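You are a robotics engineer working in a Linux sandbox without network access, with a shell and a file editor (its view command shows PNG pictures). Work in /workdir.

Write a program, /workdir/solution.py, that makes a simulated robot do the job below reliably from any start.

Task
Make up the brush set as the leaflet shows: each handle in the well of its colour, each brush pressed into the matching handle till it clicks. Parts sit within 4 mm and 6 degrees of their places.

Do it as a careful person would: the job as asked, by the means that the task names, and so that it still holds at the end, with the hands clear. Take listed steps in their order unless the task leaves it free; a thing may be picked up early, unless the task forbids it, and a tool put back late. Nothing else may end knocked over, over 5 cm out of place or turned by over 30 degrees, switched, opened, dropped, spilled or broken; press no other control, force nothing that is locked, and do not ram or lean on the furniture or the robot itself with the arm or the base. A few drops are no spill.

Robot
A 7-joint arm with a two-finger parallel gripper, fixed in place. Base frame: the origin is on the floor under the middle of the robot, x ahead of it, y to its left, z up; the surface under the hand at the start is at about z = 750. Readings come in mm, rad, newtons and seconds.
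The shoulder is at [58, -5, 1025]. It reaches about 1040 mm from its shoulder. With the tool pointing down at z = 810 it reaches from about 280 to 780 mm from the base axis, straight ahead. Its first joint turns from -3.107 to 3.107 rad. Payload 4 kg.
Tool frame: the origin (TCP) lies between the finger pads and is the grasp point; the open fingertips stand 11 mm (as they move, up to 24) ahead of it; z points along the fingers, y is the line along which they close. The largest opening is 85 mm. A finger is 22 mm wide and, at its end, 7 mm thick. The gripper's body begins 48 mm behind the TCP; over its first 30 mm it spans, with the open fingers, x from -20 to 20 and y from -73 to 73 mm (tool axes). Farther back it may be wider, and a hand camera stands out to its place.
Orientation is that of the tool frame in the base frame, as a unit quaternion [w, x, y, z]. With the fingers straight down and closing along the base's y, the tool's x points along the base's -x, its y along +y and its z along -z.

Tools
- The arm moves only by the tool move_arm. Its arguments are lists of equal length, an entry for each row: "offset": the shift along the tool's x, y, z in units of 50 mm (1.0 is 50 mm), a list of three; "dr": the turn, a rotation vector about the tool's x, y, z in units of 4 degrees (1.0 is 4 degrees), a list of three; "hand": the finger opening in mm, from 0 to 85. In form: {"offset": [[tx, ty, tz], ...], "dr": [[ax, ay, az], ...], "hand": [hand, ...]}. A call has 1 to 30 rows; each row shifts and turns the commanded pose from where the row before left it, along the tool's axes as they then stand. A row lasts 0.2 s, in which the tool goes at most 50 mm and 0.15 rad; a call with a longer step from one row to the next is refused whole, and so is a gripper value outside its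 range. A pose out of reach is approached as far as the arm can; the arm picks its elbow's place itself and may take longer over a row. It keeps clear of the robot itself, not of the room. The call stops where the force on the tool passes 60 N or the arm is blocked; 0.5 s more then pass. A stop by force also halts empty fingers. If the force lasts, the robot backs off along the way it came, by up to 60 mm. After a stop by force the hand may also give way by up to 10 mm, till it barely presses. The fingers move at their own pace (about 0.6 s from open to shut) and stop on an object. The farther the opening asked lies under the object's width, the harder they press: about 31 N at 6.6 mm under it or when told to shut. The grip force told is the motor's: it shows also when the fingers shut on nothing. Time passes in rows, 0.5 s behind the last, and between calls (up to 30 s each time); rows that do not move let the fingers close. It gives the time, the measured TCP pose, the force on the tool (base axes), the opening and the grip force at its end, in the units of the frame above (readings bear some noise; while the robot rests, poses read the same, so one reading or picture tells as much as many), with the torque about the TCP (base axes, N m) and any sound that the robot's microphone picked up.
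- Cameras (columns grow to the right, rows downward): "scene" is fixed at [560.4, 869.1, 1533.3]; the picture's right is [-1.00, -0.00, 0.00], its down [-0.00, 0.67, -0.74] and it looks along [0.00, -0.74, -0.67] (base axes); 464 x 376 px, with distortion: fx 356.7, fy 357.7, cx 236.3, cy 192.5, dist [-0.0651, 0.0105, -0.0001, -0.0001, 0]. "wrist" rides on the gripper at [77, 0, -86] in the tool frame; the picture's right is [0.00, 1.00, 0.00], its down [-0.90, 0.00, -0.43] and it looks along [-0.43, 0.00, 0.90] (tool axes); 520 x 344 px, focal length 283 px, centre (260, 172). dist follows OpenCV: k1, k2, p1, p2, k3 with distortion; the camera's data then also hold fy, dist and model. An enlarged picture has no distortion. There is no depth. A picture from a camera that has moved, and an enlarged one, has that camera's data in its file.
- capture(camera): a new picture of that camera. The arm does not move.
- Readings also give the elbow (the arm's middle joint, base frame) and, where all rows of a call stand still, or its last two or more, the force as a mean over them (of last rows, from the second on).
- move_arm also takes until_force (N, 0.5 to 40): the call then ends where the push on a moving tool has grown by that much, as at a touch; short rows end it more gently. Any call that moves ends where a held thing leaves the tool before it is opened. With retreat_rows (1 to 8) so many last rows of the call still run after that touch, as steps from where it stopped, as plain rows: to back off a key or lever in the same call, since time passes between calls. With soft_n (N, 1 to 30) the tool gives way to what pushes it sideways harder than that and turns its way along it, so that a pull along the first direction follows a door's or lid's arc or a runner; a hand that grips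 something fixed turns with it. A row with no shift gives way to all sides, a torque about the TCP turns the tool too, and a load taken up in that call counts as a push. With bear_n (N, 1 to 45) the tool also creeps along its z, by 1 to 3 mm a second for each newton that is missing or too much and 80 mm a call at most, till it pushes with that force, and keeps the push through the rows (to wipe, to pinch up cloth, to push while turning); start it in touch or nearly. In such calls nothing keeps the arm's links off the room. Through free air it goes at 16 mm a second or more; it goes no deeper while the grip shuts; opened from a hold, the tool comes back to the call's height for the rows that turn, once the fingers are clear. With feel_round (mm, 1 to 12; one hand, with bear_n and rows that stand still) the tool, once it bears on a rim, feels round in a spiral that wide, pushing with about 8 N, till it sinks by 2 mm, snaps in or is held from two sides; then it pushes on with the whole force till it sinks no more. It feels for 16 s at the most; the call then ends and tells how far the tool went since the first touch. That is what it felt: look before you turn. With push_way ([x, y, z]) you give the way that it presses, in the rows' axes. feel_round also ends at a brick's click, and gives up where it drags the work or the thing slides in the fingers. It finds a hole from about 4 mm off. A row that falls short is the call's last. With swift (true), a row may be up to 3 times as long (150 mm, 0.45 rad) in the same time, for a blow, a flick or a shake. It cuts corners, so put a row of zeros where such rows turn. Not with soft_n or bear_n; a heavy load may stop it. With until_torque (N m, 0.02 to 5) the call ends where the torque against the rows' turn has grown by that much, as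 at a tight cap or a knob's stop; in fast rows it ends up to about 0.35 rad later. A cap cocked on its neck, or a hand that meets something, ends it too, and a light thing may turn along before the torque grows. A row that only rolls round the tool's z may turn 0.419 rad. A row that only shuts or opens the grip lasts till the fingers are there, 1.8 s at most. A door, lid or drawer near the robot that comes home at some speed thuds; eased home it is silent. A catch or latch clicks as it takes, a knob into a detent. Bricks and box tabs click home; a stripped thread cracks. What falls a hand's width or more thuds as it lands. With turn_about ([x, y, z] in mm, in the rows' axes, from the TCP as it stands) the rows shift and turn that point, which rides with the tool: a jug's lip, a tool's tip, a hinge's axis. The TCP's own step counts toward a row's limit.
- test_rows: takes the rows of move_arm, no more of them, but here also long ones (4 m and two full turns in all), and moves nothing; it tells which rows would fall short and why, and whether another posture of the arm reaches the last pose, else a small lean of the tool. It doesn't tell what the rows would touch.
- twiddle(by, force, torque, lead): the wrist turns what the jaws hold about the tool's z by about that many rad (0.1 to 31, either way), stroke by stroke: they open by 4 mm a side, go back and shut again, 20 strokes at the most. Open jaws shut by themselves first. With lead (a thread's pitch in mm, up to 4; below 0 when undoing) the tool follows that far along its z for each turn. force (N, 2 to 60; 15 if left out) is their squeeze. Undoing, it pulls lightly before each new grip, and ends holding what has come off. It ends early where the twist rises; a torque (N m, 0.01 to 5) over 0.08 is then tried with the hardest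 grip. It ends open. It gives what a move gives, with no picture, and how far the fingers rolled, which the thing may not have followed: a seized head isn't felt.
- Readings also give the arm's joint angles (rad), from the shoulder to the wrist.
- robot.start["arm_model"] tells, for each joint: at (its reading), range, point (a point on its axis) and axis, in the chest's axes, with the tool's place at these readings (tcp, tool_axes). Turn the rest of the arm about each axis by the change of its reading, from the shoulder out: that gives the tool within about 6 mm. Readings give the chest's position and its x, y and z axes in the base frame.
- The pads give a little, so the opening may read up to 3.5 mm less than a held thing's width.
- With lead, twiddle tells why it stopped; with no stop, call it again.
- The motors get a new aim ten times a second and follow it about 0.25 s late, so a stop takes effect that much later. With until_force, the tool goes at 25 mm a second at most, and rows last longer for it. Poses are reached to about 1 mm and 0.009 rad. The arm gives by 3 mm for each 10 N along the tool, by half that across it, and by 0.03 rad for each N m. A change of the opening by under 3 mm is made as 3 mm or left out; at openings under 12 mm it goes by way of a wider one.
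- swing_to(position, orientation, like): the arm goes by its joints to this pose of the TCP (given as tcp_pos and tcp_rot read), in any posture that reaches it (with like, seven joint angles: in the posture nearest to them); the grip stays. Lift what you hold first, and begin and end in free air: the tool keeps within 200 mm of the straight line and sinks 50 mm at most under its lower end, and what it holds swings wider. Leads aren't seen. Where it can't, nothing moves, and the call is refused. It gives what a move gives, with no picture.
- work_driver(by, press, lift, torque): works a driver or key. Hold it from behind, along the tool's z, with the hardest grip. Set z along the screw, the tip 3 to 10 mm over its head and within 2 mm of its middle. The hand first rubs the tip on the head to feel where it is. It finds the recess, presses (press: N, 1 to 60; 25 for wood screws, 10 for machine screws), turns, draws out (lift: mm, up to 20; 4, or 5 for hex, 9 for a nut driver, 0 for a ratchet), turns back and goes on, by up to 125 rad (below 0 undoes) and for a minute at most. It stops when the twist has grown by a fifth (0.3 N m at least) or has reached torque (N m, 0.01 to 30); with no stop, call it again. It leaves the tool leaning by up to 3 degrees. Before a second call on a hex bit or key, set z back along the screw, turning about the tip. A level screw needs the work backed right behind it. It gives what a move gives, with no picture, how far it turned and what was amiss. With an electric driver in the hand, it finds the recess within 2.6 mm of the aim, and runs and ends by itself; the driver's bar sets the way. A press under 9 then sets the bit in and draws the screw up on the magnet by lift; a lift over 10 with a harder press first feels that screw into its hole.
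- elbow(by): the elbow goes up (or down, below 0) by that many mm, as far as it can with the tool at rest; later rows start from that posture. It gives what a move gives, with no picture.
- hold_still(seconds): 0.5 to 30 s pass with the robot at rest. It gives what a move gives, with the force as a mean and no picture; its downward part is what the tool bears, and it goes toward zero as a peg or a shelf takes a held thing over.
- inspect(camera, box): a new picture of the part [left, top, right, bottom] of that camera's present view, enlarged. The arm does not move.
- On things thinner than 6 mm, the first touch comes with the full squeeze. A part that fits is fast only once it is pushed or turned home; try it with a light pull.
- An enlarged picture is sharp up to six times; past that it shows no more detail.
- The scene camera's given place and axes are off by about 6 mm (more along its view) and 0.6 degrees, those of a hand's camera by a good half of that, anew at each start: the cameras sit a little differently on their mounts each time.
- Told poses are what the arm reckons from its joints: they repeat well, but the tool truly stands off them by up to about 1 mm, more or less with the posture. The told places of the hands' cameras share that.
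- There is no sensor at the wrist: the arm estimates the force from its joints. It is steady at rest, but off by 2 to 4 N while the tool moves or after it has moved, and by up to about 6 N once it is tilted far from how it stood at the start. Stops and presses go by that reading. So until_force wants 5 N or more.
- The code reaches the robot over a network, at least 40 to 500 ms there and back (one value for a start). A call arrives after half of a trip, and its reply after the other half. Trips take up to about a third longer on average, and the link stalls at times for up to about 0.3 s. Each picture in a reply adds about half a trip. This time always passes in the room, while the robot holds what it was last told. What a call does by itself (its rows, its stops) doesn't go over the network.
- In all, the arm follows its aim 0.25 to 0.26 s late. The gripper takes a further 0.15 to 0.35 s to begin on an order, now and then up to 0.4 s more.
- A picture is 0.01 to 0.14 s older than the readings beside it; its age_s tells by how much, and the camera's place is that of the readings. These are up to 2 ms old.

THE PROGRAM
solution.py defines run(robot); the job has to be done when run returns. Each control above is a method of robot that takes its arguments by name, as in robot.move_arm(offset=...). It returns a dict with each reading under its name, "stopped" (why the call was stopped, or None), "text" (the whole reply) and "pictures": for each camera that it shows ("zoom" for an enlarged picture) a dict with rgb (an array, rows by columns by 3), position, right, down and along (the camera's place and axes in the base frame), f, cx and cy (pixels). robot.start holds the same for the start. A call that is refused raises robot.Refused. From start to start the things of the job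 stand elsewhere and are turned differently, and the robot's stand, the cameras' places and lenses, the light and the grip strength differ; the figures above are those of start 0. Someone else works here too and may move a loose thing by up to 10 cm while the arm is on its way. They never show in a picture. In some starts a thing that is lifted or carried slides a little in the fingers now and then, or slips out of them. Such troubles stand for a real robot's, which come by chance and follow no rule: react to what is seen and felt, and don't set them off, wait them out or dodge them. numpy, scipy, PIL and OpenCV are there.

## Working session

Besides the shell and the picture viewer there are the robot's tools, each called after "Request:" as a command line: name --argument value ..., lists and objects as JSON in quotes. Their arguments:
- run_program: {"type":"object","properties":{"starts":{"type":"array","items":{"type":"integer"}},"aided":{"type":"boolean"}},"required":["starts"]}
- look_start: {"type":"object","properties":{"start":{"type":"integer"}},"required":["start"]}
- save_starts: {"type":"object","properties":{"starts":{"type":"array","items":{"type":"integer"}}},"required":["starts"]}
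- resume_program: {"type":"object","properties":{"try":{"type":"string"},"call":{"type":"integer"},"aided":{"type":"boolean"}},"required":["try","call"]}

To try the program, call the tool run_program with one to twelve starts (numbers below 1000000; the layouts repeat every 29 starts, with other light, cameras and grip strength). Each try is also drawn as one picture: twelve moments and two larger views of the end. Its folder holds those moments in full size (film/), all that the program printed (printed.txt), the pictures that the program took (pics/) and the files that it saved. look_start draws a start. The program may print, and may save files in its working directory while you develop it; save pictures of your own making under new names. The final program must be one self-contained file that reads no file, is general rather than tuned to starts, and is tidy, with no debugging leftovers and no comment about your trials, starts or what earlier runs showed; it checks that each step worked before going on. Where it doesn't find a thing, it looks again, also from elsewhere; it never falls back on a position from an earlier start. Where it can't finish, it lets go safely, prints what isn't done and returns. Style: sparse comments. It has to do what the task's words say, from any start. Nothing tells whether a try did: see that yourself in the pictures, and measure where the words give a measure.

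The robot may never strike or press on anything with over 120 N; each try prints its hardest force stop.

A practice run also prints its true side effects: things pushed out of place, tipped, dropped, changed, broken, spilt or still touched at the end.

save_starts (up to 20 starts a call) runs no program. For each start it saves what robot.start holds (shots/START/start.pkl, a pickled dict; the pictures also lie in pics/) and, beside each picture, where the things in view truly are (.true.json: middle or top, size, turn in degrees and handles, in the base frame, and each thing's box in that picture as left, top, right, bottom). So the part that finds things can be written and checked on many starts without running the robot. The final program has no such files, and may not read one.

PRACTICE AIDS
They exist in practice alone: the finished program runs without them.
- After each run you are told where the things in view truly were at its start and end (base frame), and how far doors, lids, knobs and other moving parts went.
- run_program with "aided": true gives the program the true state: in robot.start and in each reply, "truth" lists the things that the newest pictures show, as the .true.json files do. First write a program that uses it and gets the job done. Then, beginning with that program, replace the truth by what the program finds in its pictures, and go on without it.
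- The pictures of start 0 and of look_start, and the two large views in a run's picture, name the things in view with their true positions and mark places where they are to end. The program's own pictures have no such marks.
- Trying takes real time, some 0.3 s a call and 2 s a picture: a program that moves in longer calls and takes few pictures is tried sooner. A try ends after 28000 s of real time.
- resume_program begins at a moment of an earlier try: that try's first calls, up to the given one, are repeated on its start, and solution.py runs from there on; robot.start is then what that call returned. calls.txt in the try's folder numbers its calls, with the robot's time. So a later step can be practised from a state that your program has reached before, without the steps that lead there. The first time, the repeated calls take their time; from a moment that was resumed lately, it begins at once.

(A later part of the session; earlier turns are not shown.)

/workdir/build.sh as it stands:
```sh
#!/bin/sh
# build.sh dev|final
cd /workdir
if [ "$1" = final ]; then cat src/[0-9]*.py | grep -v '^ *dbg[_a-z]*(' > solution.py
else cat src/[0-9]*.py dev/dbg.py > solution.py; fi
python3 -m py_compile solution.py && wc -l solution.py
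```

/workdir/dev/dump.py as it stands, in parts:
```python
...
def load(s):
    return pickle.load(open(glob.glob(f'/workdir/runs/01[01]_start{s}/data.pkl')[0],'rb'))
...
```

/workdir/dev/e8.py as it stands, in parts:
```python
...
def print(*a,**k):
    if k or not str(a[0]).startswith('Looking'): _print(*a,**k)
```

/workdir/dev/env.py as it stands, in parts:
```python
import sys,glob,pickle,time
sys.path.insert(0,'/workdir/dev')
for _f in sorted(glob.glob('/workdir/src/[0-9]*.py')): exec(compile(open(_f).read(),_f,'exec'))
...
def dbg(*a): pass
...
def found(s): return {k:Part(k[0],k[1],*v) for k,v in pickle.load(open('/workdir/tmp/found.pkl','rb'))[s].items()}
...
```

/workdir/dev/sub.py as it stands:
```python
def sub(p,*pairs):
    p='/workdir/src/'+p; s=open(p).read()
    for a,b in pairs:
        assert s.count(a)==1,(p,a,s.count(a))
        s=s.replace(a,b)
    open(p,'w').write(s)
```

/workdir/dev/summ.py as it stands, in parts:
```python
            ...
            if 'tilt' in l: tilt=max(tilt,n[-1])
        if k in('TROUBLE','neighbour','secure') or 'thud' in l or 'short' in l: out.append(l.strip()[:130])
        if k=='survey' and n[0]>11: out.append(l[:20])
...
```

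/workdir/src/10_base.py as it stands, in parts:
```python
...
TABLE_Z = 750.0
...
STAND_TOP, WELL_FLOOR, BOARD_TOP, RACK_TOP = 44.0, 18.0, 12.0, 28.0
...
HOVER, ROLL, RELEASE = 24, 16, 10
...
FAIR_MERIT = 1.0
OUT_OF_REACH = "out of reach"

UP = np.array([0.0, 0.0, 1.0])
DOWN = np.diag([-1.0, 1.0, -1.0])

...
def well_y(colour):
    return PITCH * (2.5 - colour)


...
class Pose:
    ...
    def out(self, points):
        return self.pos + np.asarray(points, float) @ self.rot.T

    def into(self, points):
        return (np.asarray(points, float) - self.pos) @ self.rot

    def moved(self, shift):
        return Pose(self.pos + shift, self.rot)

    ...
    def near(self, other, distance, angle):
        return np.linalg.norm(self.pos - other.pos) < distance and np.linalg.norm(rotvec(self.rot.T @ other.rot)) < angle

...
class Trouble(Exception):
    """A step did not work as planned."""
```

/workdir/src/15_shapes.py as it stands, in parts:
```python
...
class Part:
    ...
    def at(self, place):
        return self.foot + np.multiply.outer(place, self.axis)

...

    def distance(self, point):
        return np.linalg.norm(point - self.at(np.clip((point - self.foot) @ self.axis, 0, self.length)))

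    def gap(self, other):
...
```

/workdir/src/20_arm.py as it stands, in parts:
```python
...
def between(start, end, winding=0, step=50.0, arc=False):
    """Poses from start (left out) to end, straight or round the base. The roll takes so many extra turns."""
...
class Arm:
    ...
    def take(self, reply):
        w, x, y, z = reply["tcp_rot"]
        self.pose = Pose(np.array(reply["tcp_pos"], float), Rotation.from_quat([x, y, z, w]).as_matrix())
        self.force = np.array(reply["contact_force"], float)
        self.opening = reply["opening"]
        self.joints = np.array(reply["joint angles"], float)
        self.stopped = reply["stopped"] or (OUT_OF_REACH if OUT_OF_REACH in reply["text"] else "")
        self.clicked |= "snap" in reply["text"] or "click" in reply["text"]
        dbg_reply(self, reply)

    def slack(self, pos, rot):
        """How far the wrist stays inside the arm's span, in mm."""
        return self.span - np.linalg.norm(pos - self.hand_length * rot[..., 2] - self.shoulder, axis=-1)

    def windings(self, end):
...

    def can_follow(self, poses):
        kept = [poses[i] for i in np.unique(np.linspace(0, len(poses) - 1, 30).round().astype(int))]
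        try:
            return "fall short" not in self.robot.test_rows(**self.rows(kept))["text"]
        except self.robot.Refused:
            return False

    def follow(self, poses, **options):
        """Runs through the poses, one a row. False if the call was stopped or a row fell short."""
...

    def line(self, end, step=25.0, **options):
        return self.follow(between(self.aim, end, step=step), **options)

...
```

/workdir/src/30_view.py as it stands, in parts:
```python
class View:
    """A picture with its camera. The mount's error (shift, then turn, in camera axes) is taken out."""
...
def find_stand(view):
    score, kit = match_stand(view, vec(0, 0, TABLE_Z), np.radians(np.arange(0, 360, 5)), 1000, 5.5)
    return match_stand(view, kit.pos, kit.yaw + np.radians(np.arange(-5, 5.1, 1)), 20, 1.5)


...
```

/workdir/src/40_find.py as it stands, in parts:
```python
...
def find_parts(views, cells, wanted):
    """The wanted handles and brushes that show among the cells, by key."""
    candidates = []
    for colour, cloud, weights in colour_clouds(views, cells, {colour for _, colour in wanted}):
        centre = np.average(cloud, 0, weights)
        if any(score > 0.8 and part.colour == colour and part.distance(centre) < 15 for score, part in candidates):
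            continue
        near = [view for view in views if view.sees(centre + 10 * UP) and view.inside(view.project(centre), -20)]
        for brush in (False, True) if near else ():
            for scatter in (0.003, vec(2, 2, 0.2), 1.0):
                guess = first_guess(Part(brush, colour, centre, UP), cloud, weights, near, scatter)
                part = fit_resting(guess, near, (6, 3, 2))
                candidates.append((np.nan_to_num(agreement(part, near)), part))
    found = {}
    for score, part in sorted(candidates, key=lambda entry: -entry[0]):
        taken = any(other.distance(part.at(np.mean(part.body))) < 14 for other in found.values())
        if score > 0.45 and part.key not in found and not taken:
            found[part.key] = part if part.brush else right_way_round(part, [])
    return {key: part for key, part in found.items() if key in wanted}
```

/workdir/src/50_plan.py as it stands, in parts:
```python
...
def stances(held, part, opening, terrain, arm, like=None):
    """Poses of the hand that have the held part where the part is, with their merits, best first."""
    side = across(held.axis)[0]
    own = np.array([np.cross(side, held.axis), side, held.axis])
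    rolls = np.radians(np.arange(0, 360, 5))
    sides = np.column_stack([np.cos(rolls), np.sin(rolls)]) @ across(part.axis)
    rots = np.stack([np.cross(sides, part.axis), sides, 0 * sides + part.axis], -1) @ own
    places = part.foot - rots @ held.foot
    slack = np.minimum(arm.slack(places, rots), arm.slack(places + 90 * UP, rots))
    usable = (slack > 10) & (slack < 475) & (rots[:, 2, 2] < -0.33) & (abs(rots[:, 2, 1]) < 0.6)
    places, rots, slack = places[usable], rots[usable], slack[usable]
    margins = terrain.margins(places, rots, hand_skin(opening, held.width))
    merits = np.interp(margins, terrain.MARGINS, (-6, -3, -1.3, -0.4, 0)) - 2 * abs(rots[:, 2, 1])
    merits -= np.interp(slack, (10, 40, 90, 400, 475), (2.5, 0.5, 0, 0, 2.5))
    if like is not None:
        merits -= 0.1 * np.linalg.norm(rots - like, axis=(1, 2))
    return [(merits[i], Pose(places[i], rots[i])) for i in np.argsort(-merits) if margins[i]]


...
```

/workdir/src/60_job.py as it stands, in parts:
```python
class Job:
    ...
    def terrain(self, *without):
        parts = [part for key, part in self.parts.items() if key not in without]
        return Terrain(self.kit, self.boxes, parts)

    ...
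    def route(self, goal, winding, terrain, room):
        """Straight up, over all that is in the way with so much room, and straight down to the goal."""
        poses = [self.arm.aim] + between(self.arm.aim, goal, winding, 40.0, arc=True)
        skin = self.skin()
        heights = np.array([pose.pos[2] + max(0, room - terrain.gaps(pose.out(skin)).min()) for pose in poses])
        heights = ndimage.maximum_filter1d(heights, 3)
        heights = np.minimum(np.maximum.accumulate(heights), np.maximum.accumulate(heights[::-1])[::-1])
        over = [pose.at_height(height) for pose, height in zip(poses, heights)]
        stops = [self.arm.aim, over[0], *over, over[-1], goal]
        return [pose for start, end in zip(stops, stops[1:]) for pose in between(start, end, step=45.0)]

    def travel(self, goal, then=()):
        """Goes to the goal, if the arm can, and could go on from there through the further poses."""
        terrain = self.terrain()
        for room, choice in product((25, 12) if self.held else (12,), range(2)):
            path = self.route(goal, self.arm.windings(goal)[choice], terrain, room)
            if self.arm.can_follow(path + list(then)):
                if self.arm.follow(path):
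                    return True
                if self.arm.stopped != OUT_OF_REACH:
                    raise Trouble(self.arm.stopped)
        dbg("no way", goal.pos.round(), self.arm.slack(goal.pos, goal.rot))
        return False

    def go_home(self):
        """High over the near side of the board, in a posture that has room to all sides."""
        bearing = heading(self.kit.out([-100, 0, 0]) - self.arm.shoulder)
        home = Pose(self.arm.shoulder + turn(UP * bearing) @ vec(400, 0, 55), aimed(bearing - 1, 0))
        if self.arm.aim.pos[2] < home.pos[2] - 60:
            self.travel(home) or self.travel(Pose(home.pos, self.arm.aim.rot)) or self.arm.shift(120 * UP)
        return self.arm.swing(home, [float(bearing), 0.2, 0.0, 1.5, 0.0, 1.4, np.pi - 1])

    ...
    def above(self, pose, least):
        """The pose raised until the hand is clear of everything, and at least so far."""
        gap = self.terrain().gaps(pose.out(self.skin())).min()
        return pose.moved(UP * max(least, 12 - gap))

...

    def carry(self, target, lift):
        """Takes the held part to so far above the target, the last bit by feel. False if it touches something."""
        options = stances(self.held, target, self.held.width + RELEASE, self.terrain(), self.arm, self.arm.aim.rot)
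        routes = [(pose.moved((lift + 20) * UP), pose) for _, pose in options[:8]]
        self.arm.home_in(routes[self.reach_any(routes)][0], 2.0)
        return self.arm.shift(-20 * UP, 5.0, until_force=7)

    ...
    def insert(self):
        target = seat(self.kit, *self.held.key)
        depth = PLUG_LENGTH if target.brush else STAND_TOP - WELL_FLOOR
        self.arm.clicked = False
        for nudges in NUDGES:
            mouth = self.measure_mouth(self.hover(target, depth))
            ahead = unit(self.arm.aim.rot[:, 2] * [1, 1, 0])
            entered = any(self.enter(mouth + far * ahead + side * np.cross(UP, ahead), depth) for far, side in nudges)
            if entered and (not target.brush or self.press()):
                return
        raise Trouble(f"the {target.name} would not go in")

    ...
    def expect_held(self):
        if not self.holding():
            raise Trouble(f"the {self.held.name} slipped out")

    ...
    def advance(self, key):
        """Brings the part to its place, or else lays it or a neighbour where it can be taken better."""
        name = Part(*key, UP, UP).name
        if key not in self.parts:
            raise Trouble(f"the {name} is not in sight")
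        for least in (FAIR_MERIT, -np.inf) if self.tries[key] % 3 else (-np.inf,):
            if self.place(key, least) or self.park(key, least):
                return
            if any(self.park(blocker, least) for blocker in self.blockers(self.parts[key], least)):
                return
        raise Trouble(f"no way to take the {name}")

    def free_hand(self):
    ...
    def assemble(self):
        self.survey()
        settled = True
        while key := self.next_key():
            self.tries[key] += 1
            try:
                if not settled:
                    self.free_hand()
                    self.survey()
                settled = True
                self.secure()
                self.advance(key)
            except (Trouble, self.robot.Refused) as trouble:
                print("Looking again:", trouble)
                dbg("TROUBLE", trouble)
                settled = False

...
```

```bash
cd /workdir && cp -r src tmp/src_019 && cat dev/sub.py && cat > tmp/ed1.py <<'E'
import sys; sys.path.insert(0,'/workdir/dev')
from sub import sub
sub('10_base.py',
('''OUT_OF_REACH = "out of reach"
''','''OUT_OF_REACH = "out of reach"
# The wrist's least distance from the shoulder, and the elbow's least height.
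FOLDED, LOW_ELBOW = 265.0, TABLE_Z + 210
'''))
sub('20_arm.py',
('''        self.joints = np.array(reply["joint angles"], float)
''','''        self.joints, self.elbow = np.array(reply["joint angles"], float), reply["elbow"][2]
'''),
('''    def slack(self, pos, rot):
        """How far the wrist stays inside the arm's span, in mm."""
        return self.span - np.linalg.norm(pos - self.hand_length * rot[..., 2] - self.shoulder, axis=-1)
''','''    def stretch(self, pos, rot):
        return np.linalg.norm(pos - self.hand_length * rot[..., 2] - self.shoulder, axis=-1)

    def slack(self, pos, rot):
        """How far the arm stays from being fully stretched or folded, in mm."""
        return np.minimum(self.span - self.stretch(pos, rot), self.stretch(pos, rot) - FOLDED)
'''),
('''    def can_follow(self, poses):
''','''    def can_follow(self, poses):
        if min(self.stretch(pose.pos, pose.rot) for pose in poses) < FOLDED - 5:
            return False
'''),
('''    def line(self, end, step=25.0, **options):
''','''    def sweep(self, poses):
        """As follow, in legs; a leg that swings the elbow low is taken back and counts as out of reach."""
        while poses:
            start, before = self.aim, self.elbow
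            angle = (before - TABLE_Z - 60) / 350
            count = next((i for i, pose in enumerate(poses) if i and not start.near(pose, np.inf, angle)), len(poses))
            leg, poses = poses[:count], poses[count:]
            if not self.follow(leg):
                return False
            if self.elbow < min(LOW_ELBOW, before - 10):
                dbg("low elbow", before, self.elbow)
                self.follow(leg[-2::-1] + [start])
                self.stopped = OUT_OF_REACH
                return False
        return True

    def line(self, end, step=25.0, **options):
'''))
sub('15_shapes.py',
('''    def distance(self, point):
        return np.linalg.norm(point - self.at(np.clip((point - self.foot) @ self.axis, 0, self.length)))
''','''    def distance(self, point, stretch=None):
        """From the point to the axis, or to a stretch of it."""
        return np.linalg.norm(point - self.at(np.clip((point - self.foot) @ self.axis, *(stretch or (0, self.length)))))
'''))
sub('40_find.py',
('''        taken = any(other.distance(part.at(np.mean(part.body))) < 14 for other in found.values())
''','''        centre = part.at(np.mean(part.body))
        taken = any(other.distance(centre) < 14 if other.colour == part.colour else other.distance(centre, other.body) < 10
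                    for other in found.values())
'''))
sub('50_plan.py',
('''(slack > 10) & (slack < 475) & ''','''(slack > 10) & '''),
('''np.interp(slack, (10, 40, 90, 400, 475), (2.5, 0.5, 0, 0, 2.5))''','''np.interp(slack, (10, 40, 90), (2.5, 0.5, 0))'''))
sub('60_job.py',
('''        return [pose for start, end in zip(stops, stops[1:]) for pose in between(start, end, step=45.0)]
''','''        step = 22.0 if self.held else 45.0
        return [pose for start, end in zip(stops, stops[1:]) for pose in between(start, end, step=step)]
'''),
('''        for room, choice in product((25, 12) if self.held else (12,), range(2)):
''','''        for room, choice in product((25 if self.held else 12, 12), range(2)):
'''),
('''                if self.arm.follow(path):
''','''                if self.arm.sweep(path):
'''),
('''        if self.arm.aim.pos[2] < home.pos[2] - 60:
            self.travel(home) or self.travel(Pose(home.pos, self.arm.aim.rot)) or self.arm.shift(120 * UP)
''','''        free = self.arm.aim.pos[2] > home.pos[2] - 60 and self.kit.into(self.arm.aim.pos)[0] < -150
        if not (free or self.travel(home)):
            if not self.arm.sweep(self.route(Pose(home.pos, self.arm.aim.rot), 0, self.terrain(), 25)):
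                self.arm.shift(120 * UP)
'''),
('''    def carry(self, target, lift):
        """Takes the held part to so far above the target, the last bit by feel. False if it touches something."""
        options = stances(self.held, target, self.held.width + RELEASE, self.terrain(), self.arm, self.arm.aim.rot)
        routes = [(pose.moved((lift + 20) * UP), pose) for _, pose in options[:8]]
''','''    def deliveries(self, target):
        """The best poses that have the held part at the target."""
        options = stances(self.held, target, self.held.width + RELEASE, self.terrain(), self.arm, self.arm.aim.rot)
        return [pose for _, pose in options[:8]]

    def draw_near(self, target):
        """Brings the held part low in front of its place, so that it is not carried along over the stand."""
        shift = self.kit.out([-100, well_y(target.colour), BOARD_TOP + 28]) - target.foot
        for pose in self.deliveries(target):
            if self.travel(self.above(pose.moved(shift), 0), (pose.moved(60 * UP), pose)):
                break
        self.expect_held()

    def carry(self, target, lift):
        """Takes the held part to so far above the target, the last bit by feel. False if it touches something."""
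        routes = [(pose.moved((lift + 20) * UP), pose) for pose in self.deliveries(target)]
'''),
('''        self.arm.clicked = False
        for nudges''','''        self.draw_near(target)
        self.arm.clicked = False
        for nudges'''),
('''        if key not in self.parts:
            raise Trouble(f"the {name} is not in sight")
''','''        if key not in self.parts:
            self.tries[key] += 2
            raise Trouble(f"the {name} is not in sight")
'''),
('''        raise Trouble(f"no way to take the {name}")
''','''        self.tries[key] += 1
        raise Trouble(f"no way to take the {name}")
'''))
E
python3 tmp/ed1.py && ./build.sh dev && python3 - <<'E'
import sys; sys.path.insert(0,'/workdir/dev')
from env import *
import json
o=[]
for s in range(29):
    st=pickle.load(open(f'/workdir/shots/{s}/start.pkl','rb'))
    sc,kit=find_stand(View(st['pictures']['scene'])); o.append((s,*kit.into(st['tcp_pos']).round().astype(int).tolist(), 'elbow' in st))
print(o)
E
```

```text
def sub(p,*pairs):
    p='/workdir/src/'+p; s=open(p).read()
    for a,b in pairs:
        assert s.count(a)==1,(p,a,s.count(a))
        s=s.replace(a,b)
    open(p,'w').write(s)
1515 solution.py
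[(0, -271, 0, 368, True), (1, -297, 109, 339, True), (2, -263, 196, 266, True), (3, -270, -160, 282, True), (4, -185, -84, 261, True), (5, -321, -26, 332, True), (6, -350, -302, 338, True), (7, -249, 220, 315, True), (8, -242, -319, 321, True), (9, -342, -240, 357, True), (10, -283, -94, 333, True), (11, -259, -186, 260, True), (12, -316, -16, 364, True), (13, -322, -54, 287, True), (14, -365, -408, 360, True), (15, -292, -336, 321, True), (16, -266, -182, 298, True), (17, -319, -358, 340, True), (18, -276, -135, 309, True), (19, -235, -34, 336, True), (20, -310, 128, 351, True), (21, -248, -317, 269, True), (22, -239, -352, 269, True), (23, -284, 20, 288, True), (24, -381, 251, 348, True), (25, -415, 52, 269, True), (26, -325, -75, 306, True), (27, -292, 101, 345, True), (28, -356, -382, 368, True)]
```

```bash
cd /workdir && python3 - <<'E'
import sys; sys.path.insert(0,'/workdir/dev')
from sub import sub
sub('20_arm.py',('''                self.stopped = OUT_OF_REACH
                return False''','''                self.stopped = self.stopped or OUT_OF_REACH
                return False'''))
E
sed -i "s/if k in('TROUBLE','neighbour','secure')/if k in('TROUBLE','neighbour','secure','low')/" dev/summ.py
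./build.sh dev
```

```text
1515 solution.py
```

Request:
run_program --starts '[58,64,65,66,68,72,74,77,78,83,84,100]' --aided true

```text
start 58: the program ran to its end; ended at 724 s after 484 calls; force stops 0; side effects: none; picture: runs/020_start58/film.png
truly, at the start (base frame, mm): red brush handle middle [478.0, 356.0, 797.0], turned -90.0 degrees; orange brush handle middle [643.0, 242.0, 797.0], turned 18.0 degrees; yellow brush handle middle [530.0, 277.0, 797.0], turned -58.0 degrees; green brush handle middle [511.0, 477.0, 785.0], turned -112.0 degrees; blue brush handle middle [721.0, 335.0, 797.0], turned -179.0 degrees; purple brush handle middle [736.0, 383.0, 797.0], turned -43.0 degrees; red tube brush middle [665.0, -88.0, 824.0], turned 0.0 degrees; orange tube brush middle [535.0, -152.0, 824.0], turned 0.0 degrees; yellow tube brush middle [600.0, -88.0, 824.0], turned 0.0 degrees; green tube brush middle [665.0, -152.0, 824.0], turned 0.0 degrees; blue tube brush middle [643.0, -303.0, 765.0], turned -127.0 degrees; purple tube brush middle [508.0, 16.0, 780.0], turned -51.0 degrees; brush set kit board middle [635.0, 130.0, 764.0], turned -90.0 degrees; white brush stand middle [730.0, 130.0, 778.0], turned -90.0 degrees
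truly, at the end (base frame, mm): red brush handle middle [738.0, 245.0, 803.0], turned -87.0 degrees; orange brush handle middle [738.0, 198.0, 803.0], turned 89.0 degrees; yellow brush handle middle [737.0, 153.0, 803.0], turned -52.0 degrees; green brush handle middle [737.0, 107.0, 803.0], turned -112.0 degrees; blue brush handle middle [738.0, 61.0, 803.0], turned -179.0 degrees; purple brush handle middle [737.0, 15.0, 803.0], turned -8.0 degrees; red tube brush middle [738.0, 245.0, 885.0], turned 0.0 degrees; orange tube brush middle [738.0, 198.0, 885.0], turned 45.0 degrees; yellow tube brush middle [737.0, 153.0, 885.0], turned 10.0 degrees; green tube brush middle [737.0, 107.0, 885.0], turned 6.0 degrees; blue tube brush middle [738.0, 61.0, 885.0], turned -148.0 degrees; purple tube brush middle [737.0, 15.0, 885.0], turned -165.0 degrees; brush set kit board middle [635.0, 130.0, 764.0], turned -90.0 degrees; white brush stand middle [730.0, 130.0, 778.0], turned -90.0 degrees
The brush set is made up.

start 64: the program ran to its end; ended at 739 s after 548 calls; force stops 0; side effects: none; picture: runs/020_start64/film.png
truly, at the start (base frame, mm): red brush handle middle [442.0, -516.0, 797.0], turned -9.0 degrees; orange brush handle middle [606.0, -425.0, 759.0], turned 178.0 degrees; yellow brush handle middle [609.0, -618.0, 797.0], turned -73.0 degrees; green brush handle middle [470.0, -442.0, 785.0], turned 81.0 degrees; blue brush handle middle [421.0, -632.0, 797.0], turned -53.0 degrees; purple brush handle middle [372.0, -445.0, 785.0], turned -65.0 degrees; red tube brush middle [62.0, -665.0, 824.0], turned -90.0 degrees; orange tube brush middle [-2.0, -535.0, 824.0], turned -90.0 degrees; yellow tube brush middle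 [62.0, -600.0, 824.0], turned -90.0 degrees; green tube brush middle [-2.0, -665.0, 824.0], turned -90.0 degrees; blue tube brush middle [100.0, -500.0, 776.0], turned -147.0 degrees; purple tube brush middle [201.0, -516.0, 780.0], turned -27.0 degrees
truly, at the end (base frame, mm): red brush handle middle [395.0, -737.0, 803.0], turned 22.0 degrees; orange brush handle middle [348.0, -737.0, 803.0], turned -9.0 degrees; yellow brush handle middle [302.0, -737.0, 803.0], turned -48.0 degrees; green brush handle middle [256.0, -737.0, 803.0], turned 70.0 degrees; blue brush handle middle [210.0, -737.0, 803.0], turned -57.0 degrees; purple brush handle middle [164.0, -738.0, 803.0], turned -66.0 degrees; red tube brush middle [395.0, -737.0, 885.0], turned -59.0 degrees; orange tube brush middle [348.0, -737.0, 885.0], turned -69.0 degrees; yellow tube brush middle [302.0, -737.0, 885.0], turned -91.0 degrees; green tube brush middle [256.0, -737.0, 885.0], turned -89.0 degrees; blue tube brush middle [210.0, -737.0, 885.0], turned 165.0 degrees; purple tube brush middle [164.0, -738.0, 885.0], turned 145.0 degrees; brush set kit board middle [280.0, -635.0, 764.0], turned 180.0 degrees
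The brush set is made up.

start 65: the program ran to its end; ended at 916 s after 695 calls; force stops 0; side effects: none; picture: runs/020_start65/film.png
truly, at the start (base frame, mm): red brush handle middle [415.0, 248.0, 759.0], turned -90.0 degrees; orange brush handle middle [649.0, 165.0, 797.0], turned 28.0 degrees; yellow brush handle middle [577.0, 230.0, 797.0], turned 10.0 degrees; green brush handle middle [599.0, 156.0, 797.0], turned -35.0 degrees; blue brush handle middle [615.0, 224.0, 797.0], turned -118.0 degrees; purple brush handle middle [462.0, 331.0, 797.0], turned 15.0 degrees; red tube brush middle [665.0, -138.0, 824.0], turned 0.0 degrees; orange tube brush middle [535.0, -202.0, 824.0], turned 0.0 degrees; yellow tube brush middle [600.0, -138.0, 824.0], turned 0.0 degrees; green tube brush middle [665.0, -202.0, 824.0], turned 0.0 degrees; blue tube brush middle [444.0, 180.0, 767.0], turned -61.0 degrees; purple tube brush middle [420.0, -85.0, 767.0], turned -152.0 degrees; brush set kit board middle [635.0, 80.0, 764.0], turned -90.0 degrees; white brush stand middle [730.0, 80.0, 778.0], turned -90.0 degrees
truly, at the end (base frame, mm): red brush handle middle [738.0, 194.0, 803.0], turned -110.0 degrees; orange brush handle middle [738.0, 148.0, 803.0], turned 58.0 degrees; yellow brush handle middle [737.0, 102.0, 803.0], turned 68.0 degrees; green brush handle middle [737.0, 56.0, 803.0], turned -30.0 degrees; blue brush handle middle [737.0, 10.0, 803.0], turned -117.0 degrees; purple brush handle middle [739.0, -34.0, 803.0], turned 30.0 degrees; red tube brush middle [738.0, 194.0, 885.0], turned -5.0 degrees; orange tube brush middle [738.0, 148.0, 885.0], turned -15.0 degrees; yellow tube brush middle [737.0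, 102.0, 885.0], turned 1.0 degrees; green tube brush middle [737.0, 56.0, 885.0], turned 9.0 degrees; blue tube brush middle [737.0, 10.0, 885.0], turned 145.0 degrees; purple tube brush middle [739.0, -34.0, 885.0], turned 77.0 degrees; brush set kit board middle [635.0, 80.0, 764.0], turned -90.0 degrees; white brush stand middle [730.0, 80.0, 778.0], turned -90.0 degrees
Looking again: the fingers missed the red handle
Looking again: the red handle did not come away
Looking again: stopped in row 10: the held thing left the tool; the commanded pose is now the measured one
The brush set is made up.

start 66: the program ran to its end; ended at 1217 s after 737 calls; force stops 0; side effects: none; picture: runs/020_start66/film.png
truly, at the start (base frame, mm): red brush handle middle [481.0, 261.0, 797.0], turned 166.0 degrees; orange brush handle middle [501.0, 78.0, 797.0], turned 114.0 degrees; yellow brush handle middle [465.0, 172.0, 797.0], turned 16.0 degrees; green brush handle middle [598.0, 398.0, 797.0], turned 103.0 degrees; blue brush handle middle [678.0, 441.0, 785.0], turned -168.0 degrees; purple brush handle middle [625.0, 160.0, 797.0], turned 151.0 degrees; red tube brush middle [665.0, -138.0, 824.0], turned 0.0 degrees; orange tube brush middle [535.0, -202.0, 824.0], turned 0.0 degrees; yellow tube brush middle [600.0, -138.0, 824.0], turned 0.0 degrees; green tube brush middle [665.0, -202.0, 824.0], turned 0.0 degrees; blue tube brush middle [450.0, -24.0, 767.0], turned 169.0 degrees; purple tube brush middle [557.0, -22.0, 780.0], turned 132.0 degrees; brush set kit board middle [635.0, 80.0, 764.0], turned -90.0 degrees; white brush stand middle [730.0, 80.0, 778.0], turned -90.0 degrees
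truly, at the end (base frame, mm): red brush handle middle [737.0, 194.0, 803.0], turned 165.0 degrees; orange brush handle middle [738.0, 148.0, 803.0], turned -59.0 degrees; yellow brush handle middle [738.0, 103.0, 803.0], turned 12.0 degrees; green brush handle middle [737.0, 56.0, 803.0], turned 103.0 degrees; blue brush handle middle [738.0, 11.0, 803.0], turned 162.0 degrees; purple brush handle middle [738.0, -34.0, 803.0], turned 176.0 degrees; red tube brush middle [737.0, 194.0, 885.0], turned -1.0 degrees; orange tube brush middle [738.0, 148.0, 885.0], turned -5.0 degrees; yellow tube brush middle [738.0, 103.0, 885.0], turned -25.0 degrees; green tube brush middle [737.0, 56.0, 885.0], turned 6.0 degrees; blue tube brush middle [738.0, 11.0, 885.0], turned -130.0 degrees; purple tube brush middle [738.0, -34.0, 885.0], turned -84.0 degrees; brush set kit board middle [635.0, 80.0, 764.0], turned -90.0 degrees; white brush stand middle [730.0, 80.0, 778.0], turned -90.0 degrees
Looking again: stopped in row 12: the held thing left the tool; the commanded pose is now the measured one
Looking again: stopped in row 12: the held thing left the tool; the commanded pose is now the measured one
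Looking again: the orange brush does not show in the hand
The brush set is made up.

start 68: the program ran to its end; ended at 668 s after 515 calls; force stops 0; side effects: none; picture: runs/020_start68/film.png
truly, at the start (base frame, mm): red brush handle middle [467.0, 376.0, 797.0], turned -21.0 degrees; orange brush handle middle [665.0, 287.0, 797.0], turned 19.0 degrees; yellow brush handle middle [606.0, 546.0, 785.0], turned -165.0 degrees; green brush handle middle [557.0, 131.0, 797.0], turned 91.0 degrees; blue brush handle middle [556.0, 254.0, 797.0], turned 15.0 degrees; purple brush handle middle [510.0, 329.0, 797.0], turned -140.0 degrees; red tube brush middle [665.0, -38.0, 824.0], turned 0.0 degrees; orange tube brush middle [535.0, -102.0, 824.0], turned 0.0 degrees; yellow tube brush middle [600.0, -38.0, 824.0], turned 0.0 degrees; green tube brush middle [665.0, -102.0, 824.0], turned 0.0 degrees; blue tube brush middle [629.0, 110.0, 777.0], turned 36.0 degrees; purple tube brush middle [749.0, -20.0, 780.0], turned -3.0 degrees; brush set kit board middle [635.0, 180.0, 764.0], turned -90.0 degrees; white brush stand middle [730.0, 180.0, 778.0], turned -90.0 degrees
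truly, at the end (base frame, mm): red brush handle middle [738.0, 295.0, 803.0], turned -21.0 degrees; orange brush handle middle [738.0, 249.0, 803.0], turned 84.0 degrees; yellow brush handle middle [738.0, 203.0, 803.0], turned 168.0 degrees; green brush handle middle [738.0, 157.0, 803.0], turned 90.0 degrees; blue brush handle middle [737.0, 110.0, 803.0], turned 13.0 degrees; purple brush handle middle [737.0, 64.0, 803.0], turned -122.0 degrees; red tube brush middle [738.0, 295.0, 885.0], turned -40.0 degrees; orange tube brush middle [738.0, 249.0, 885.0], turned 5.0 degrees; yellow tube brush middle [738.0, 203.0, 885.0], turned 9.0 degrees; green tube brush middle [738.0, 157.0, 885.0], turned 11.0 degrees; blue tube brush middle [737.0, 110.0, 885.0], turned -171.0 degrees; purple tube brush middle [737.0, 64.0, 885.0], turned -60.0 degrees; brush set kit board middle [635.0, 180.0, 764.0], turned -90.0 degrees; white brush stand middle [730.0, 180.0, 778.0], turned -90.0 degrees
The brush set is made up.

start 72: the program ran to its end; ended at 23 s after 18 calls; force stops 0; side effects: none; picture: runs/020_start72/film.png
truly, at the start (base frame, mm): red brush handle middle [659.0, 262.0, 797.0], turned 36.0 degrees; orange brush handle middle [471.0, 279.0, 797.0], turned -78.0 degrees; yellow brush handle middle [555.0, 439.0, 782.0], turned 177.0 degrees; green brush handle middle [629.0, 215.0, 797.0], turned 35.0 degrees; blue brush handle middle [714.0, 272.0, 797.0], turned -26.0 degrees; purple brush handle middle [502.0, 425.0, 785.0], turned 94.0 degrees; red tube brush middle [665.0, -138.0, 824.0], turned 0.0 degrees; orange tube brush middle [535.0, -202.0, 824.0], turned 0.0 degrees; yellow tube brush middle [600.0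, -138.0, 824.0], turned 0.0 degrees; green tube brush middle [665.0, -202.0, 824.0], turned 0.0 degrees; blue tube brush middle [635.0, -31.0, 777.0], turned 76.0 degrees; purple tube brush middle [507.0, -259.0, 778.0], turned -29.0 degrees; brush set kit board middle [635.0, 80.0, 764.0], turned -90.0 degrees; white brush stand middle [730.0, 80.0, 778.0], turned -90.0 degrees; carton of handles middle [610.0, 590.0, 805.0], turned -90.0 degrees
truly, at the end (base frame, mm): red brush handle middle [659.0, 262.0, 797.0], turned 36.0 degrees; yellow brush handle middle [555.0, 439.0, 782.0], turned 177.0 degrees; green brush handle middle [629.0, 215.0, 797.0], turned 35.0 degrees; blue brush handle middle [714.0, 272.0, 797.0], turned -26.0 degrees; purple brush handle middle [502.0, 425.0, 785.0], turned 94.0 degrees; red tube brush middle [665.0, -138.0, 824.0], turned 0.0 degrees; orange tube brush middle [535.0, -202.0, 824.0], turned 0.0 degrees; yellow tube brush middle [600.0, -138.0, 824.0], turned 0.0 degrees; green tube brush middle [665.0, -202.0, 824.0], turned 0.0 degrees; blue tube brush middle [635.0, -31.0, 777.0], turned 76.0 degrees; purple tube brush middle [507.0, -259.0, 778.0], turned -29.0 degrees; white brush stand middle [730.0, 80.0, 778.0], turned -90.0 degrees; brush set kit board middle [635.0, 80.0, 764.0], turned -90.0 degrees; brush set leaflet middle [939.0, 279.0, 883.0], turned -90.0 degrees
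Giving up: the stand shows in too few pictures
Not in place: red handle, orange handle, yellow handle, green handle, blue handle, purple handle, red brush, orange brush, yellow brush, green brush, blue brush, purple brush

start 74: the program ran to its end; ended at 843 s after 480 calls; force stops 0; side effects: none; picture: runs/020_start74/film.png
truly, at the start (base frame, mm): red brush handle middle [626.0, 471.0, 785.0], turned -20.0 degrees; orange brush handle middle [758.0, 389.0, 797.0], turned -105.0 degrees; yellow brush handle middle [487.0, 440.0, 797.0], turned 80.0 degrees; green brush handle middle [491.0, 131.0, 797.0], turned 98.0 degrees; blue brush handle middle [645.0, 232.0, 797.0], turned 135.0 degrees; purple brush handle middle [546.0, 125.0, 797.0], turned 122.0 degrees; red tube brush middle [665.0, -88.0, 824.0], turned 0.0 degrees; orange tube brush middle [535.0, -152.0, 824.0], turned 0.0 degrees; yellow tube brush middle [600.0, -88.0, 824.0], turned 0.0 degrees; green tube brush middle [665.0, -152.0, 824.0], turned 0.0 degrees; blue tube brush middle [534.0, -14.0, 776.0], turned 76.0 degrees; purple tube brush middle [396.0, -53.0, 767.0], turned 141.0 degrees; brush set kit board middle [635.0, 130.0, 764.0], turned -90.0 degrees
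truly, at the end (base frame, mm): red brush handle middle [737.0, 244.0, 803.0], turned -20.0 degrees; orange brush handle middle [738.0, 198.0, 803.0], turned -82.0 degrees; yellow brush handle middle [737.0, 152.0, 803.0], turned 85.0 degrees; green brush handle middle [738.0, 106.0, 803.0], turned 102.0 degrees; blue brush handle middle [737.0, 60.0, 803.0], turned 140.0 degrees; purple brush handle middle [737.0, 14.0, 803.0], turned 132.0 degrees; red tube brush middle [737.0, 244.0, 885.0], turned -34.0 degrees; orange tube brush middle [738.0, 198.0, 885.0], turned 0.0 degrees; yellow tube brush middle [737.0, 152.0, 885.0], turned 6.0 degrees; green tube brush middle [738.0, 106.0, 885.0], turned 0.0 degrees; blue tube brush middle [737.0, 60.0, 885.0], turned -142.0 degrees; purple tube brush middle [737.0, 14.0, 885.0], turned 80.0 degrees; brush set kit board middle [635.0, 130.0, 764.0], turned -90.0 degrees; white brush stand middle [730.0, 130.0, 778.0], turned -90.0 degrees
The brush set is made up.

start 77: the program ran to its end; ended at 737 s after 550 calls; force stops 0; side effects: none; picture: runs/020_start77/film.png
truly, at the start (base frame, mm): red brush handle middle [441.0, 120.0, 785.0], turned -78.0 degrees; orange brush handle middle [510.0, 210.0, 797.0], turned -96.0 degrees; yellow brush handle middle [558.0, 445.0, 785.0], turned 63.0 degrees; green brush handle middle [573.0, 401.0, 797.0], turned 165.0 degrees; blue brush handle middle [627.0, 439.0, 783.0], turned -104.0 degrees; purple brush handle middle [726.0, 264.0, 797.0], turned 171.0 degrees; red tube brush middle [665.0, -138.0, 824.0], turned 0.0 degrees; orange tube brush middle [535.0, -202.0, 824.0], turned 0.0 degrees; yellow tube brush middle [600.0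, -138.0, 824.0], turned 0.0 degrees; green tube brush middle [665.0, -202.0, 824.0], turned 0.0 degrees; blue tube brush middle [418.0, -76.0, 764.0], turned 168.0 degrees; purple tube brush middle [548.0, 66.0, 780.0], turned -74.0 degrees; brush set kit board middle [635.0, 80.0, 764.0], turned -90.0 degrees; white brush stand middle [730.0, 80.0, 778.0], turned -90.0 degrees
truly, at the end (base frame, mm): red brush handle middle [738.0, 195.0, 803.0], turned -67.0 degrees; orange brush handle middle [737.0, 148.0, 803.0], turned -1.0 degrees; yellow brush handle middle [737.0, 102.0, 803.0], turned 18.0 degrees; green brush handle middle [737.0, 56.0, 803.0], turned 168.0 degrees; blue brush handle middle [737.0, 11.0, 803.0], turned -161.0 degrees; purple brush handle middle [737.0, -36.0, 803.0], turned -129.0 degrees; red tube brush middle [738.0, 195.0, 885.0], turned 0.0 degrees; orange tube brush middle [737.0, 148.0, 885.0], turned 61.0 degrees; yellow tube brush middle [737.0, 102.0, 885.0], turned 6.0 degrees; green tube brush middle [737.0, 56.0, 885.0], turned 5.0 degrees; blue tube brush middle [737.0, 11.0, 885.0], turned 15.0 degrees; purple tube brush middle [737.0, -36.0, 885.0], turned -74.0 degrees; brush set kit board middle [635.0, 80.0, 764.0], turned -90.0 degrees; white brush stand middle [730.0, 80.0, 778.0], turned -90.0 degrees
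Looking again: the purple brush has moved
The brush set is made up.

start 78: the program ran to its end; ended at 853 s after 590 calls; force stops 0; side effects: none; picture: runs/020_start78/film.png
truly, at the start (base frame, mm): red brush handle middle [727.0, 446.0, 759.0], turned 174.0 degrees; orange brush handle middle [757.0, 304.0, 797.0], turned 81.0 degrees; yellow brush handle middle [543.0, 98.0, 797.0], turned 34.0 degrees; green brush handle middle [506.0, 399.0, 797.0], turned 13.0 degrees; blue brush handle middle [540.0, 60.0, 797.0], turned -54.0 degrees; purple brush handle middle [565.0, 439.0, 785.0], turned -175.0 degrees; red tube brush middle [665.0, -138.0, 824.0], turned 0.0 degrees; orange tube brush middle [536.0, -207.0, 825.0], turned 0.0 degrees; yellow tube brush middle [600.0, -138.0, 824.0], turned 0.0 degrees; green tube brush middle [665.0, -202.0, 824.0], turned 0.0 degrees; blue tube brush middle [528.0, -74.0, 777.0], turned 65.0 degrees; purple tube brush middle [550.0, -179.0, 795.0], turned 64.0 degrees; brush set kit board middle [635.0, 80.0, 764.0], turned -90.0 degrees; white brush stand middle [730.0, 80.0, 778.0], turned -90.0 degrees
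truly, at the end (base frame, mm): red brush handle middle [738.0, 196.0, 803.0], turned 27.0 degrees; orange brush handle middle [738.0, 148.0, 803.0], turned 145.0 degrees; yellow brush handle middle [737.0, 102.0, 803.0], turned 169.0 degrees; green brush handle middle [737.0, 56.0, 803.0], turned 28.0 degrees; blue brush handle middle [737.0, 10.0, 803.0], turned -54.0 degrees; purple brush handle middle [737.0, -36.0, 803.0], turned -78.0 degrees; red tube brush middle [738.0, 196.0, 885.0], turned 1.0 degrees; orange tube brush middle [738.0, 148.0, 885.0], turned 126.0 degrees; yellow tube brush middle [737.0, 102.0, 885.0], turned 1.0 degrees; green tube brush middle [737.0, 56.0, 885.0], turned 6.0 degrees; blue tube brush middle [737.0, 10.0, 885.0], turned -78.0 degrees; purple tube brush middle [737.0, -36.0, 885.0], turned -140.0 degrees; brush set kit board middle [635.0, 80.0, 764.0], turned -90.0 degrees; white brush stand middle [730.0, 80.0, 778.0], turned -90.0 degrees
Looking again: stopped in row 29: the held thing left the tool; the commanded pose is now the measured one
The brush set is made up.

start 83: the program ran to its end; ended at 714 s after 488 calls; force stops 0; side effects: none; picture: runs/020_start83/film.png
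truly, at the start (base frame, mm): red brush handle middle [531.0, -447.0, 785.0], turned -80.0 degrees; orange brush handle middle [458.0, -464.0, 797.0], turned -17.0 degrees; yellow brush handle middle [609.0, -706.0, 797.0], turned 57.0 degrees; green brush handle middle [305.0, -556.0, 797.0], turned -139.0 degrees; blue brush handle middle [405.0, -603.0, 797.0], turned 26.0 degrees; purple brush handle middle [367.0, -442.0, 785.0], turned -150.0 degrees; red tube brush middle [62.0, -665.0, 824.0], turned -90.0 degrees; orange tube brush middle [-2.0, -535.0, 824.0], turned -90.0 degrees; yellow tube brush middle [62.0, -600.0, 824.0], turned -90.0 degrees; green tube brush middle [-2.0, -665.0, 824.0], turned -90.0 degrees; blue tube brush middle [158.0, -541.0, 777.0], turned -44.0 degrees; purple tube brush middle [-26.0, -394.0, 768.0], turned -83.0 degrees; brush set kit board middle [280.0, -635.0, 764.0], turned 180.0 degrees; white brush stand middle [280.0, -730.0, 778.0], turned 180.0 degrees
truly, at the end (base frame, mm): red brush handle middle [394.0, -738.0, 803.0], turned -50.0 degrees; orange brush handle middle [348.0, -737.0, 803.0], turned 9.0 degrees; yellow brush handle middle [302.0, -737.0, 803.0], turned 74.0 degrees; green brush handle middle [256.0, -738.0, 803.0], turned -154.0 degrees; blue brush handle middle [210.0, -737.0, 803.0], turned 27.0 degrees; purple brush handle middle [164.0, -738.0, 803.0], turned -151.0 degrees; red tube brush middle [394.0, -738.0, 885.0], turned -75.0 degrees; orange tube brush middle [348.0, -737.0, 885.0], turned -68.0 degrees; yellow tube brush middle [302.0, -737.0, 885.0], turned -90.0 degrees; green tube brush middle [256.0, -737.0, 885.0], turned -86.0 degrees; blue tube brush middle [210.0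, -737.0, 885.0], turned -170.0 degrees; purple tube brush middle [164.0, -738.0, 885.0], turned -75.0 degrees; brush set kit board middle [280.0, -635.0, 764.0], turned 180.0 degrees
The brush set is made up.

start 84: the program ran to its end; ended at 761 s after 508 calls; force stops 0; side effects: none; picture: runs/020_start84/film.png
truly, at the start (base frame, mm): red brush handle middle [503.0, 95.0, 797.0], turned 159.0 degrees; orange brush handle middle [479.0, 490.0, 797.0], turned 19.0 degrees; yellow brush handle middle [609.0, 246.0, 797.0], turned -93.0 degrees; green brush handle middle [751.0, 408.0, 797.0], turned 8.0 degrees; blue brush handle middle [425.0, 256.0, 759.0], turned 89.0 degrees; purple brush handle middle [662.0, 497.0, 797.0], turned -117.0 degrees; red tube brush middle [665.0, -38.0, 824.0], turned 0.0 degrees; orange tube brush middle [535.0, -102.0, 824.0], turned 0.0 degrees; yellow tube brush middle [600.0, -38.0, 824.0], turned 0.0 degrees; green tube brush middle [665.0, -102.0, 824.0], turned 0.0 degrees; blue tube brush middle [642.0, -219.0, 764.0], turned 99.0 degrees; purple tube brush middle [549.0, -186.0, 768.0], turned -160.0 degrees; brush set kit board middle [635.0, 180.0, 764.0], turned -90.0 degrees; white brush stand middle [730.0, 180.0, 778.0], turned -90.0 degrees
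truly, at the end (base frame, mm): red brush handle middle [738.0, 295.0, 803.0], turned 180.0 degrees; orange brush handle middle [738.0, 249.0, 803.0], turned 88.0 degrees; yellow brush handle middle [738.0, 203.0, 803.0], turned -95.0 degrees; green brush handle middle [737.0, 156.0, 803.0], turned 29.0 degrees; blue brush handle middle [737.0, 110.0, 803.0], turned -139.0 degrees; purple brush handle middle [737.0, 65.0, 803.0], turned -88.0 degrees; red tube brush middle [738.0, 295.0, 885.0], turned 10.0 degrees; orange tube brush middle [738.0, 249.0, 885.0], turned 29.0 degrees; yellow tube brush middle [738.0, 203.0, 885.0], turned 9.0 degrees; green tube brush middle [737.0, 156.0, 885.0], turned 6.0 degrees; blue tube brush middle [737.0, 110.0, 885.0], turned 25.0 degrees; purple tube brush middle [737.0, 65.0, 885.0], turned -98.0 degrees; brush set kit board middle [635.0, 180.0, 764.0], turned -90.0 degrees; white brush stand middle [730.0, 180.0, 778.0], turned -90.0 degrees
The brush set is made up.

start 100: the program ran to its end; ended at 723 s after 544 calls; force stops 0; side effects: none; picture: runs/020_start100/film.png
truly, at the start (base frame, mm): red brush handle middle [592.0, 312.0, 797.0], turned -94.0 degrees; orange brush handle middle [761.0, 417.0, 797.0], turned 154.0 degrees; yellow brush handle middle [613.0, 163.0, 797.0], turned -99.0 degrees; green brush handle middle [663.0, 263.0, 797.0], turned 70.0 degrees; blue brush handle middle [658.0, 210.0, 797.0], turned 94.0 degrees; purple brush handle middle [593.0, 480.0, 785.0], turned -148.0 degrees; red tube brush middle [715.0, -88.0, 824.0], turned 0.0 degrees; orange tube brush middle [585.0, -152.0, 824.0], turned 0.0 degrees; yellow tube brush middle [650.0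, -88.0, 824.0], turned 0.0 degrees; green tube brush middle [715.0, -152.0, 824.0], turned 0.0 degrees; blue tube brush middle [572.0, -32.0, 776.0], turned 96.0 degrees; purple tube brush middle [760.0, -220.0, 768.0], turned -78.0 degrees; brush set kit board middle [685.0, 130.0, 764.0], turned -90.0 degrees
truly, at the end (base frame, mm): red brush handle middle [788.0, 245.0, 803.0], turned -79.0 degrees; orange brush handle middle [787.0, 199.0, 803.0], turned 176.0 degrees; yellow brush handle middle [787.0, 152.0, 803.0], turned -98.0 degrees; green brush handle middle [788.0, 106.0, 803.0], turned 54.0 degrees; blue brush handle middle [788.0, 60.0, 803.0], turned 85.0 degrees; purple brush handle middle [787.0, 14.0, 803.0], turned -168.0 degrees; red tube brush middle [788.0, 245.0, 885.0], turned 16.0 degrees; orange tube brush middle [787.0, 199.0, 885.0], turned 25.0 degrees; yellow tube brush middle [787.0, 152.0, 885.0], turned -1.0 degrees; green tube brush middle [788.0, 106.0, 885.0], turned 8.0 degrees; blue tube brush middle [788.0, 60.0, 885.0], turned -105.0 degrees; purple tube brush middle [787.0, 14.0, 885.0], turned -129.0 degrees; brush set kit board middle [685.0, 130.0, 764.0], turned -90.0 degrees
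The brush set is made up.
```

```bash
cd /workdir; python3 dev/summ.py 020; cat runs/020_start72/log.txt; cat runs/020_start72/sync.txt | cut -c1-150; ls runs/020_start72/pics; python3 dev/elbow.py 020 | cut -c1-80
```

```text
== 020_start100 examines 14 picks 14 noway 0 fmax 21.7 tilt 0  723.2 cpu 82.63
== 020_start58 examines 12 picks 12 noway 0 fmax 3.1 tilt 0  724.1 cpu 68.96
    498.5 neighbour purple brush 12.67 0.93 err [-0.3  2.  -3.2] tilt 93/90
    yellow brush  521.4 held 0.47 [ 0.9 -0.8 -2.7] 0.94 0.91 err [-0.7 -0.5 0.3] tilt 1/0
     706.9 confirm yellow brush 0.55 [-0.8 0.4 -1.2] [ 0.009 -0.002 1. 
== 020_start64 examines 14 picks 14 noway 2 fmax 23.6 tilt 0  738.6 cpu 97.13
     259.5 confirm yellow handle 0.83 [-0.3 0.4 -2.8] [ 0.015 -0.009 1. 
== 020_start65 examines 18 picks 16 noway 1 fmax 2.0 tilt 0  916.1 cpu 135.81
    116.4 weakplan red handle 0.7
    120.7 TROUBLE the fingers missed the red handle
    207.5 TROUBLE the red handle did not come away
    275.4 weakplan red handle -13.9
     379.3 confirm yellow handle 0.8 [ 0.1 0.4 -3.5] [-0.008 -0.011 1. 
     418.9 confirm green handle 0.81 [-0.2 0.5 -3.1] [-0.007 -0.006 1. 
    527.9 TROUBLE stopped in row 10: the held thing left the tool; the commanded pose is now the measured one
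    622.0 weakplan red brush -0.1
    833.2 MISS blue brush 0.0
== 020_start66 examines 17 picks 17 noway 0 fmax 4.0 tilt 0 1217.2 cpu 126.67
    176.5 TROUBLE stopped in row 12: the held thing left the tool; the commanded pose is now the measured one
    652.0   reply stopped in row 12: the held thing left the tool; the commanded pose is now the measured one ['heard: thud'] [ 580. -
    652.0 TROUBLE stopped in row 12: the held thing left the tool; the commanded pose is now the measured one
    731.7 weakplan orange brush 0.6
    orange brush  758.3 held 0.12 [-26.8 6.7 -24.2] 0.4 0.33 err [-4.1 -5.9 32.5] tilt 9/1
    758.3 TROUBLE the orange brush does not show in the hand
    860.7 weakplan orange brush 0.9
== 020_start68 examines 13 picks 13 noway 0 fmax 4.4 tilt 0  668.1 cpu 77.41
     160.6 confirm orange handle 0.84 [ 0.3 -0.2 -2.6] [ 0.006 -0.006 1. 
    216.8 neighbour blue brush 14.48 0.94 err [ 1.4  0.5 -2.7] tilt 91/90
     246.6 confirm green handle 0.83 [ 0. 0.1 -2.9] [ 0.007 -0.008 1. 
    336.6 neighbour purple brush 16.19 0.93 err [ 0.3  1.  -1.5] tilt 93/90
    yellow brush  451.8 held 0.49 [-0. -0.3 0. ] 0.88 0.88 err [-0.1 0. -1.5] tilt 1/0
    552.2 aligned [ 0.8 -0.9  5.2] [0.003 0.004 1.   ]
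== 020_start72 examines 0 picks 0 noway 0 fmax 0 tilt 0   23.3 cpu 4.33
== 020_start74 examines 12 picks 12 noway 0 fmax 2.6 tilt 0  843.0 cpu 70.78
    green handle  322.8 held 0.87 [-2.3 -0. 4. ] 0.86 0.86 err [ 1.2 0.8 -3.6] tilt 5/0
    orange brush  553.0 held 0.49 [-0.4 -0.4 -0.8] 0.96 0.95 err [ 0.6 0.8 -0.5] tilt 0/0
== 020_start77 examines 13 picks 12 noway 0 fmax 3.3 tilt 0  737.0 cpu 87.61
    396.3 aligned [-1.1  0.9  4.4] [-0.001 -0.005  1.   ]
    415.1 neighbour purple brush 29.68 0.68 err [ 3.2 -1.3  1.9] tilt 102/90
    415.1 TROUBLE the purple brush has moved
== 020_start78 examines 15 picks 14 noway 0 fmax 3.6 tilt 0  852.6 cpu 101.41
    122.5 weakplan red handle -1.8
     307.6 confirm yellow handle 0.83 [ 0.3 0.3 -2.6] [-0.01 -0.013 1. 
    424.6 TROUBLE stopped in row 29: the held thing left the tool; the commanded pose is now the measured one
    719.3 aligned [-1.  -0.7  4.4] [0.003 0.005 1.   ]
    purple brush  812.7 held 0.65 [ 3.7 -0.4 2.7] 0.86 0.84 err [ 1.1 1.6 -0.5] tilt 1/3
== 020_start83 examines 12 picks 12 noway 0 fmax 4.2 tilt 0  714.2 cpu 90.32
    133.9 MISS red handle 4.1
    139.9 MISS red handle 0.7
    447.2 neighbour blue brush 16.63 0.94 err [ 2.7 -1.5  0.8] tilt 91/90
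    652.2 examine purple brush 0.94 1.98 err [1.1 0.  3.3] tilt 90/90
== 020_start84 examines 13 picks 12 noway 0 fmax 3.2 tilt 0  760.4 cpu 76.8
    green handle  275.2 held 0.88 [-1.9 -0.9 4. ] 0.88 0.88 err [ 1.6 1. -3.1] tilt 1/0
  23.3 cpu 4.33
   9.6 [620.  91. 985.] [-0.2 -0.4  0.1] [-0.001 -0.003 -0.002] [ 0.42  0.38  0.3   1.72 -0.05  0.58  0.51] 
  11.3 [667.  99. 948.] [ 0.2  0.4 -0.1] [-0.     0.004  0.002] [ 0.49  0.5   0.38  1.77 -0.21  0.31  0.15] 
  14.8 [687. 110. 958.] [0.1 0.4 0.1] [ 0.002  0.001 -0.001] [0.24 0.57 0.03 1.47 0.11 0.68 1.03] 
  17.8 [676. 108. 953.] [-0.   0.4  0.5] [ 0.001 -0.005 -0.001] [ 0.1   0.56 -0.18  1.51  0.32  0.67  1.82] 
  20.7 [653. 100. 939.] [-0.1 -0.1  0.4] [-0.003 -0.002 -0.001] [ 0.05  0.5  -0.25  1.76  0.64  0.42  2.23] 
  23.3 [722. 100. 970.] [ 0.1 -0.5  0. ] [-0.004  0.003  0.001] [ 0.01  0.88 -0.41  0.81  0.36  1.38  2.69] 
000_scene.json
000_scene.png
000_wrist.json
000_wrist.png
001_scene.json
001_scene.png
008_wrist.json
008_wrist.png
011_wrist.json
011_wrist.png
015_wrist.json
015_wrist.png
018_wrist.json
018_wrist.png
022_wrist.json
022_wrist.png
020_start100 elbow min 1107 at 643 wrist min 1029 swivel -26.0 79.0 q6<0: 0.09 f
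020_start58 elbow min 1182 at 665 wrist min 935 swivel -51.0 53.0 q6<0: 0.05 fke
020_start64 elbow min 1028 at 214 wrist min 937 swivel -89.0 32.0 q6<0: 0.79 fke
020_start65 elbow min 994 at 298 wrist min 930 swivel -95.0 56.0 q6<0: 0.80 fker
020_start66 elbow min 1014 at 340 wrist min 937 swivel -74.0 80.0 q6<0: 0.76 fke
020_start68 elbow min 1131 at 582 wrist min 1026 swivel -68.0 37.0 q6<0: 0.00 fk
020_start72 elbow min 1295 at 23 wrist min 1200 swivel -10.0 20.0 q6<0: 0.00 fke
020_start74 elbow min 1112 at 775 wrist min 929 swivel -52.0 56.0 q6<0: 0.00 fke
020_start77 elbow min 1097 at 639 wrist min 931 swivel -36.0 60.0 q6<0: 0.04 fke
020_start78 elbow min 985 at 194 wrist min 932 swivel -85.0 51.0 q6<0: 0.09 fker
020_start83 elbow min 1120 at 613 wrist min 938 swivel -59.0 33.0 q6<0: 0.04 fke
020_start84 elbow min 1124 at 697 wrist min 938 swivel -54.0 41.0 q6<0: 0.05 fke
```

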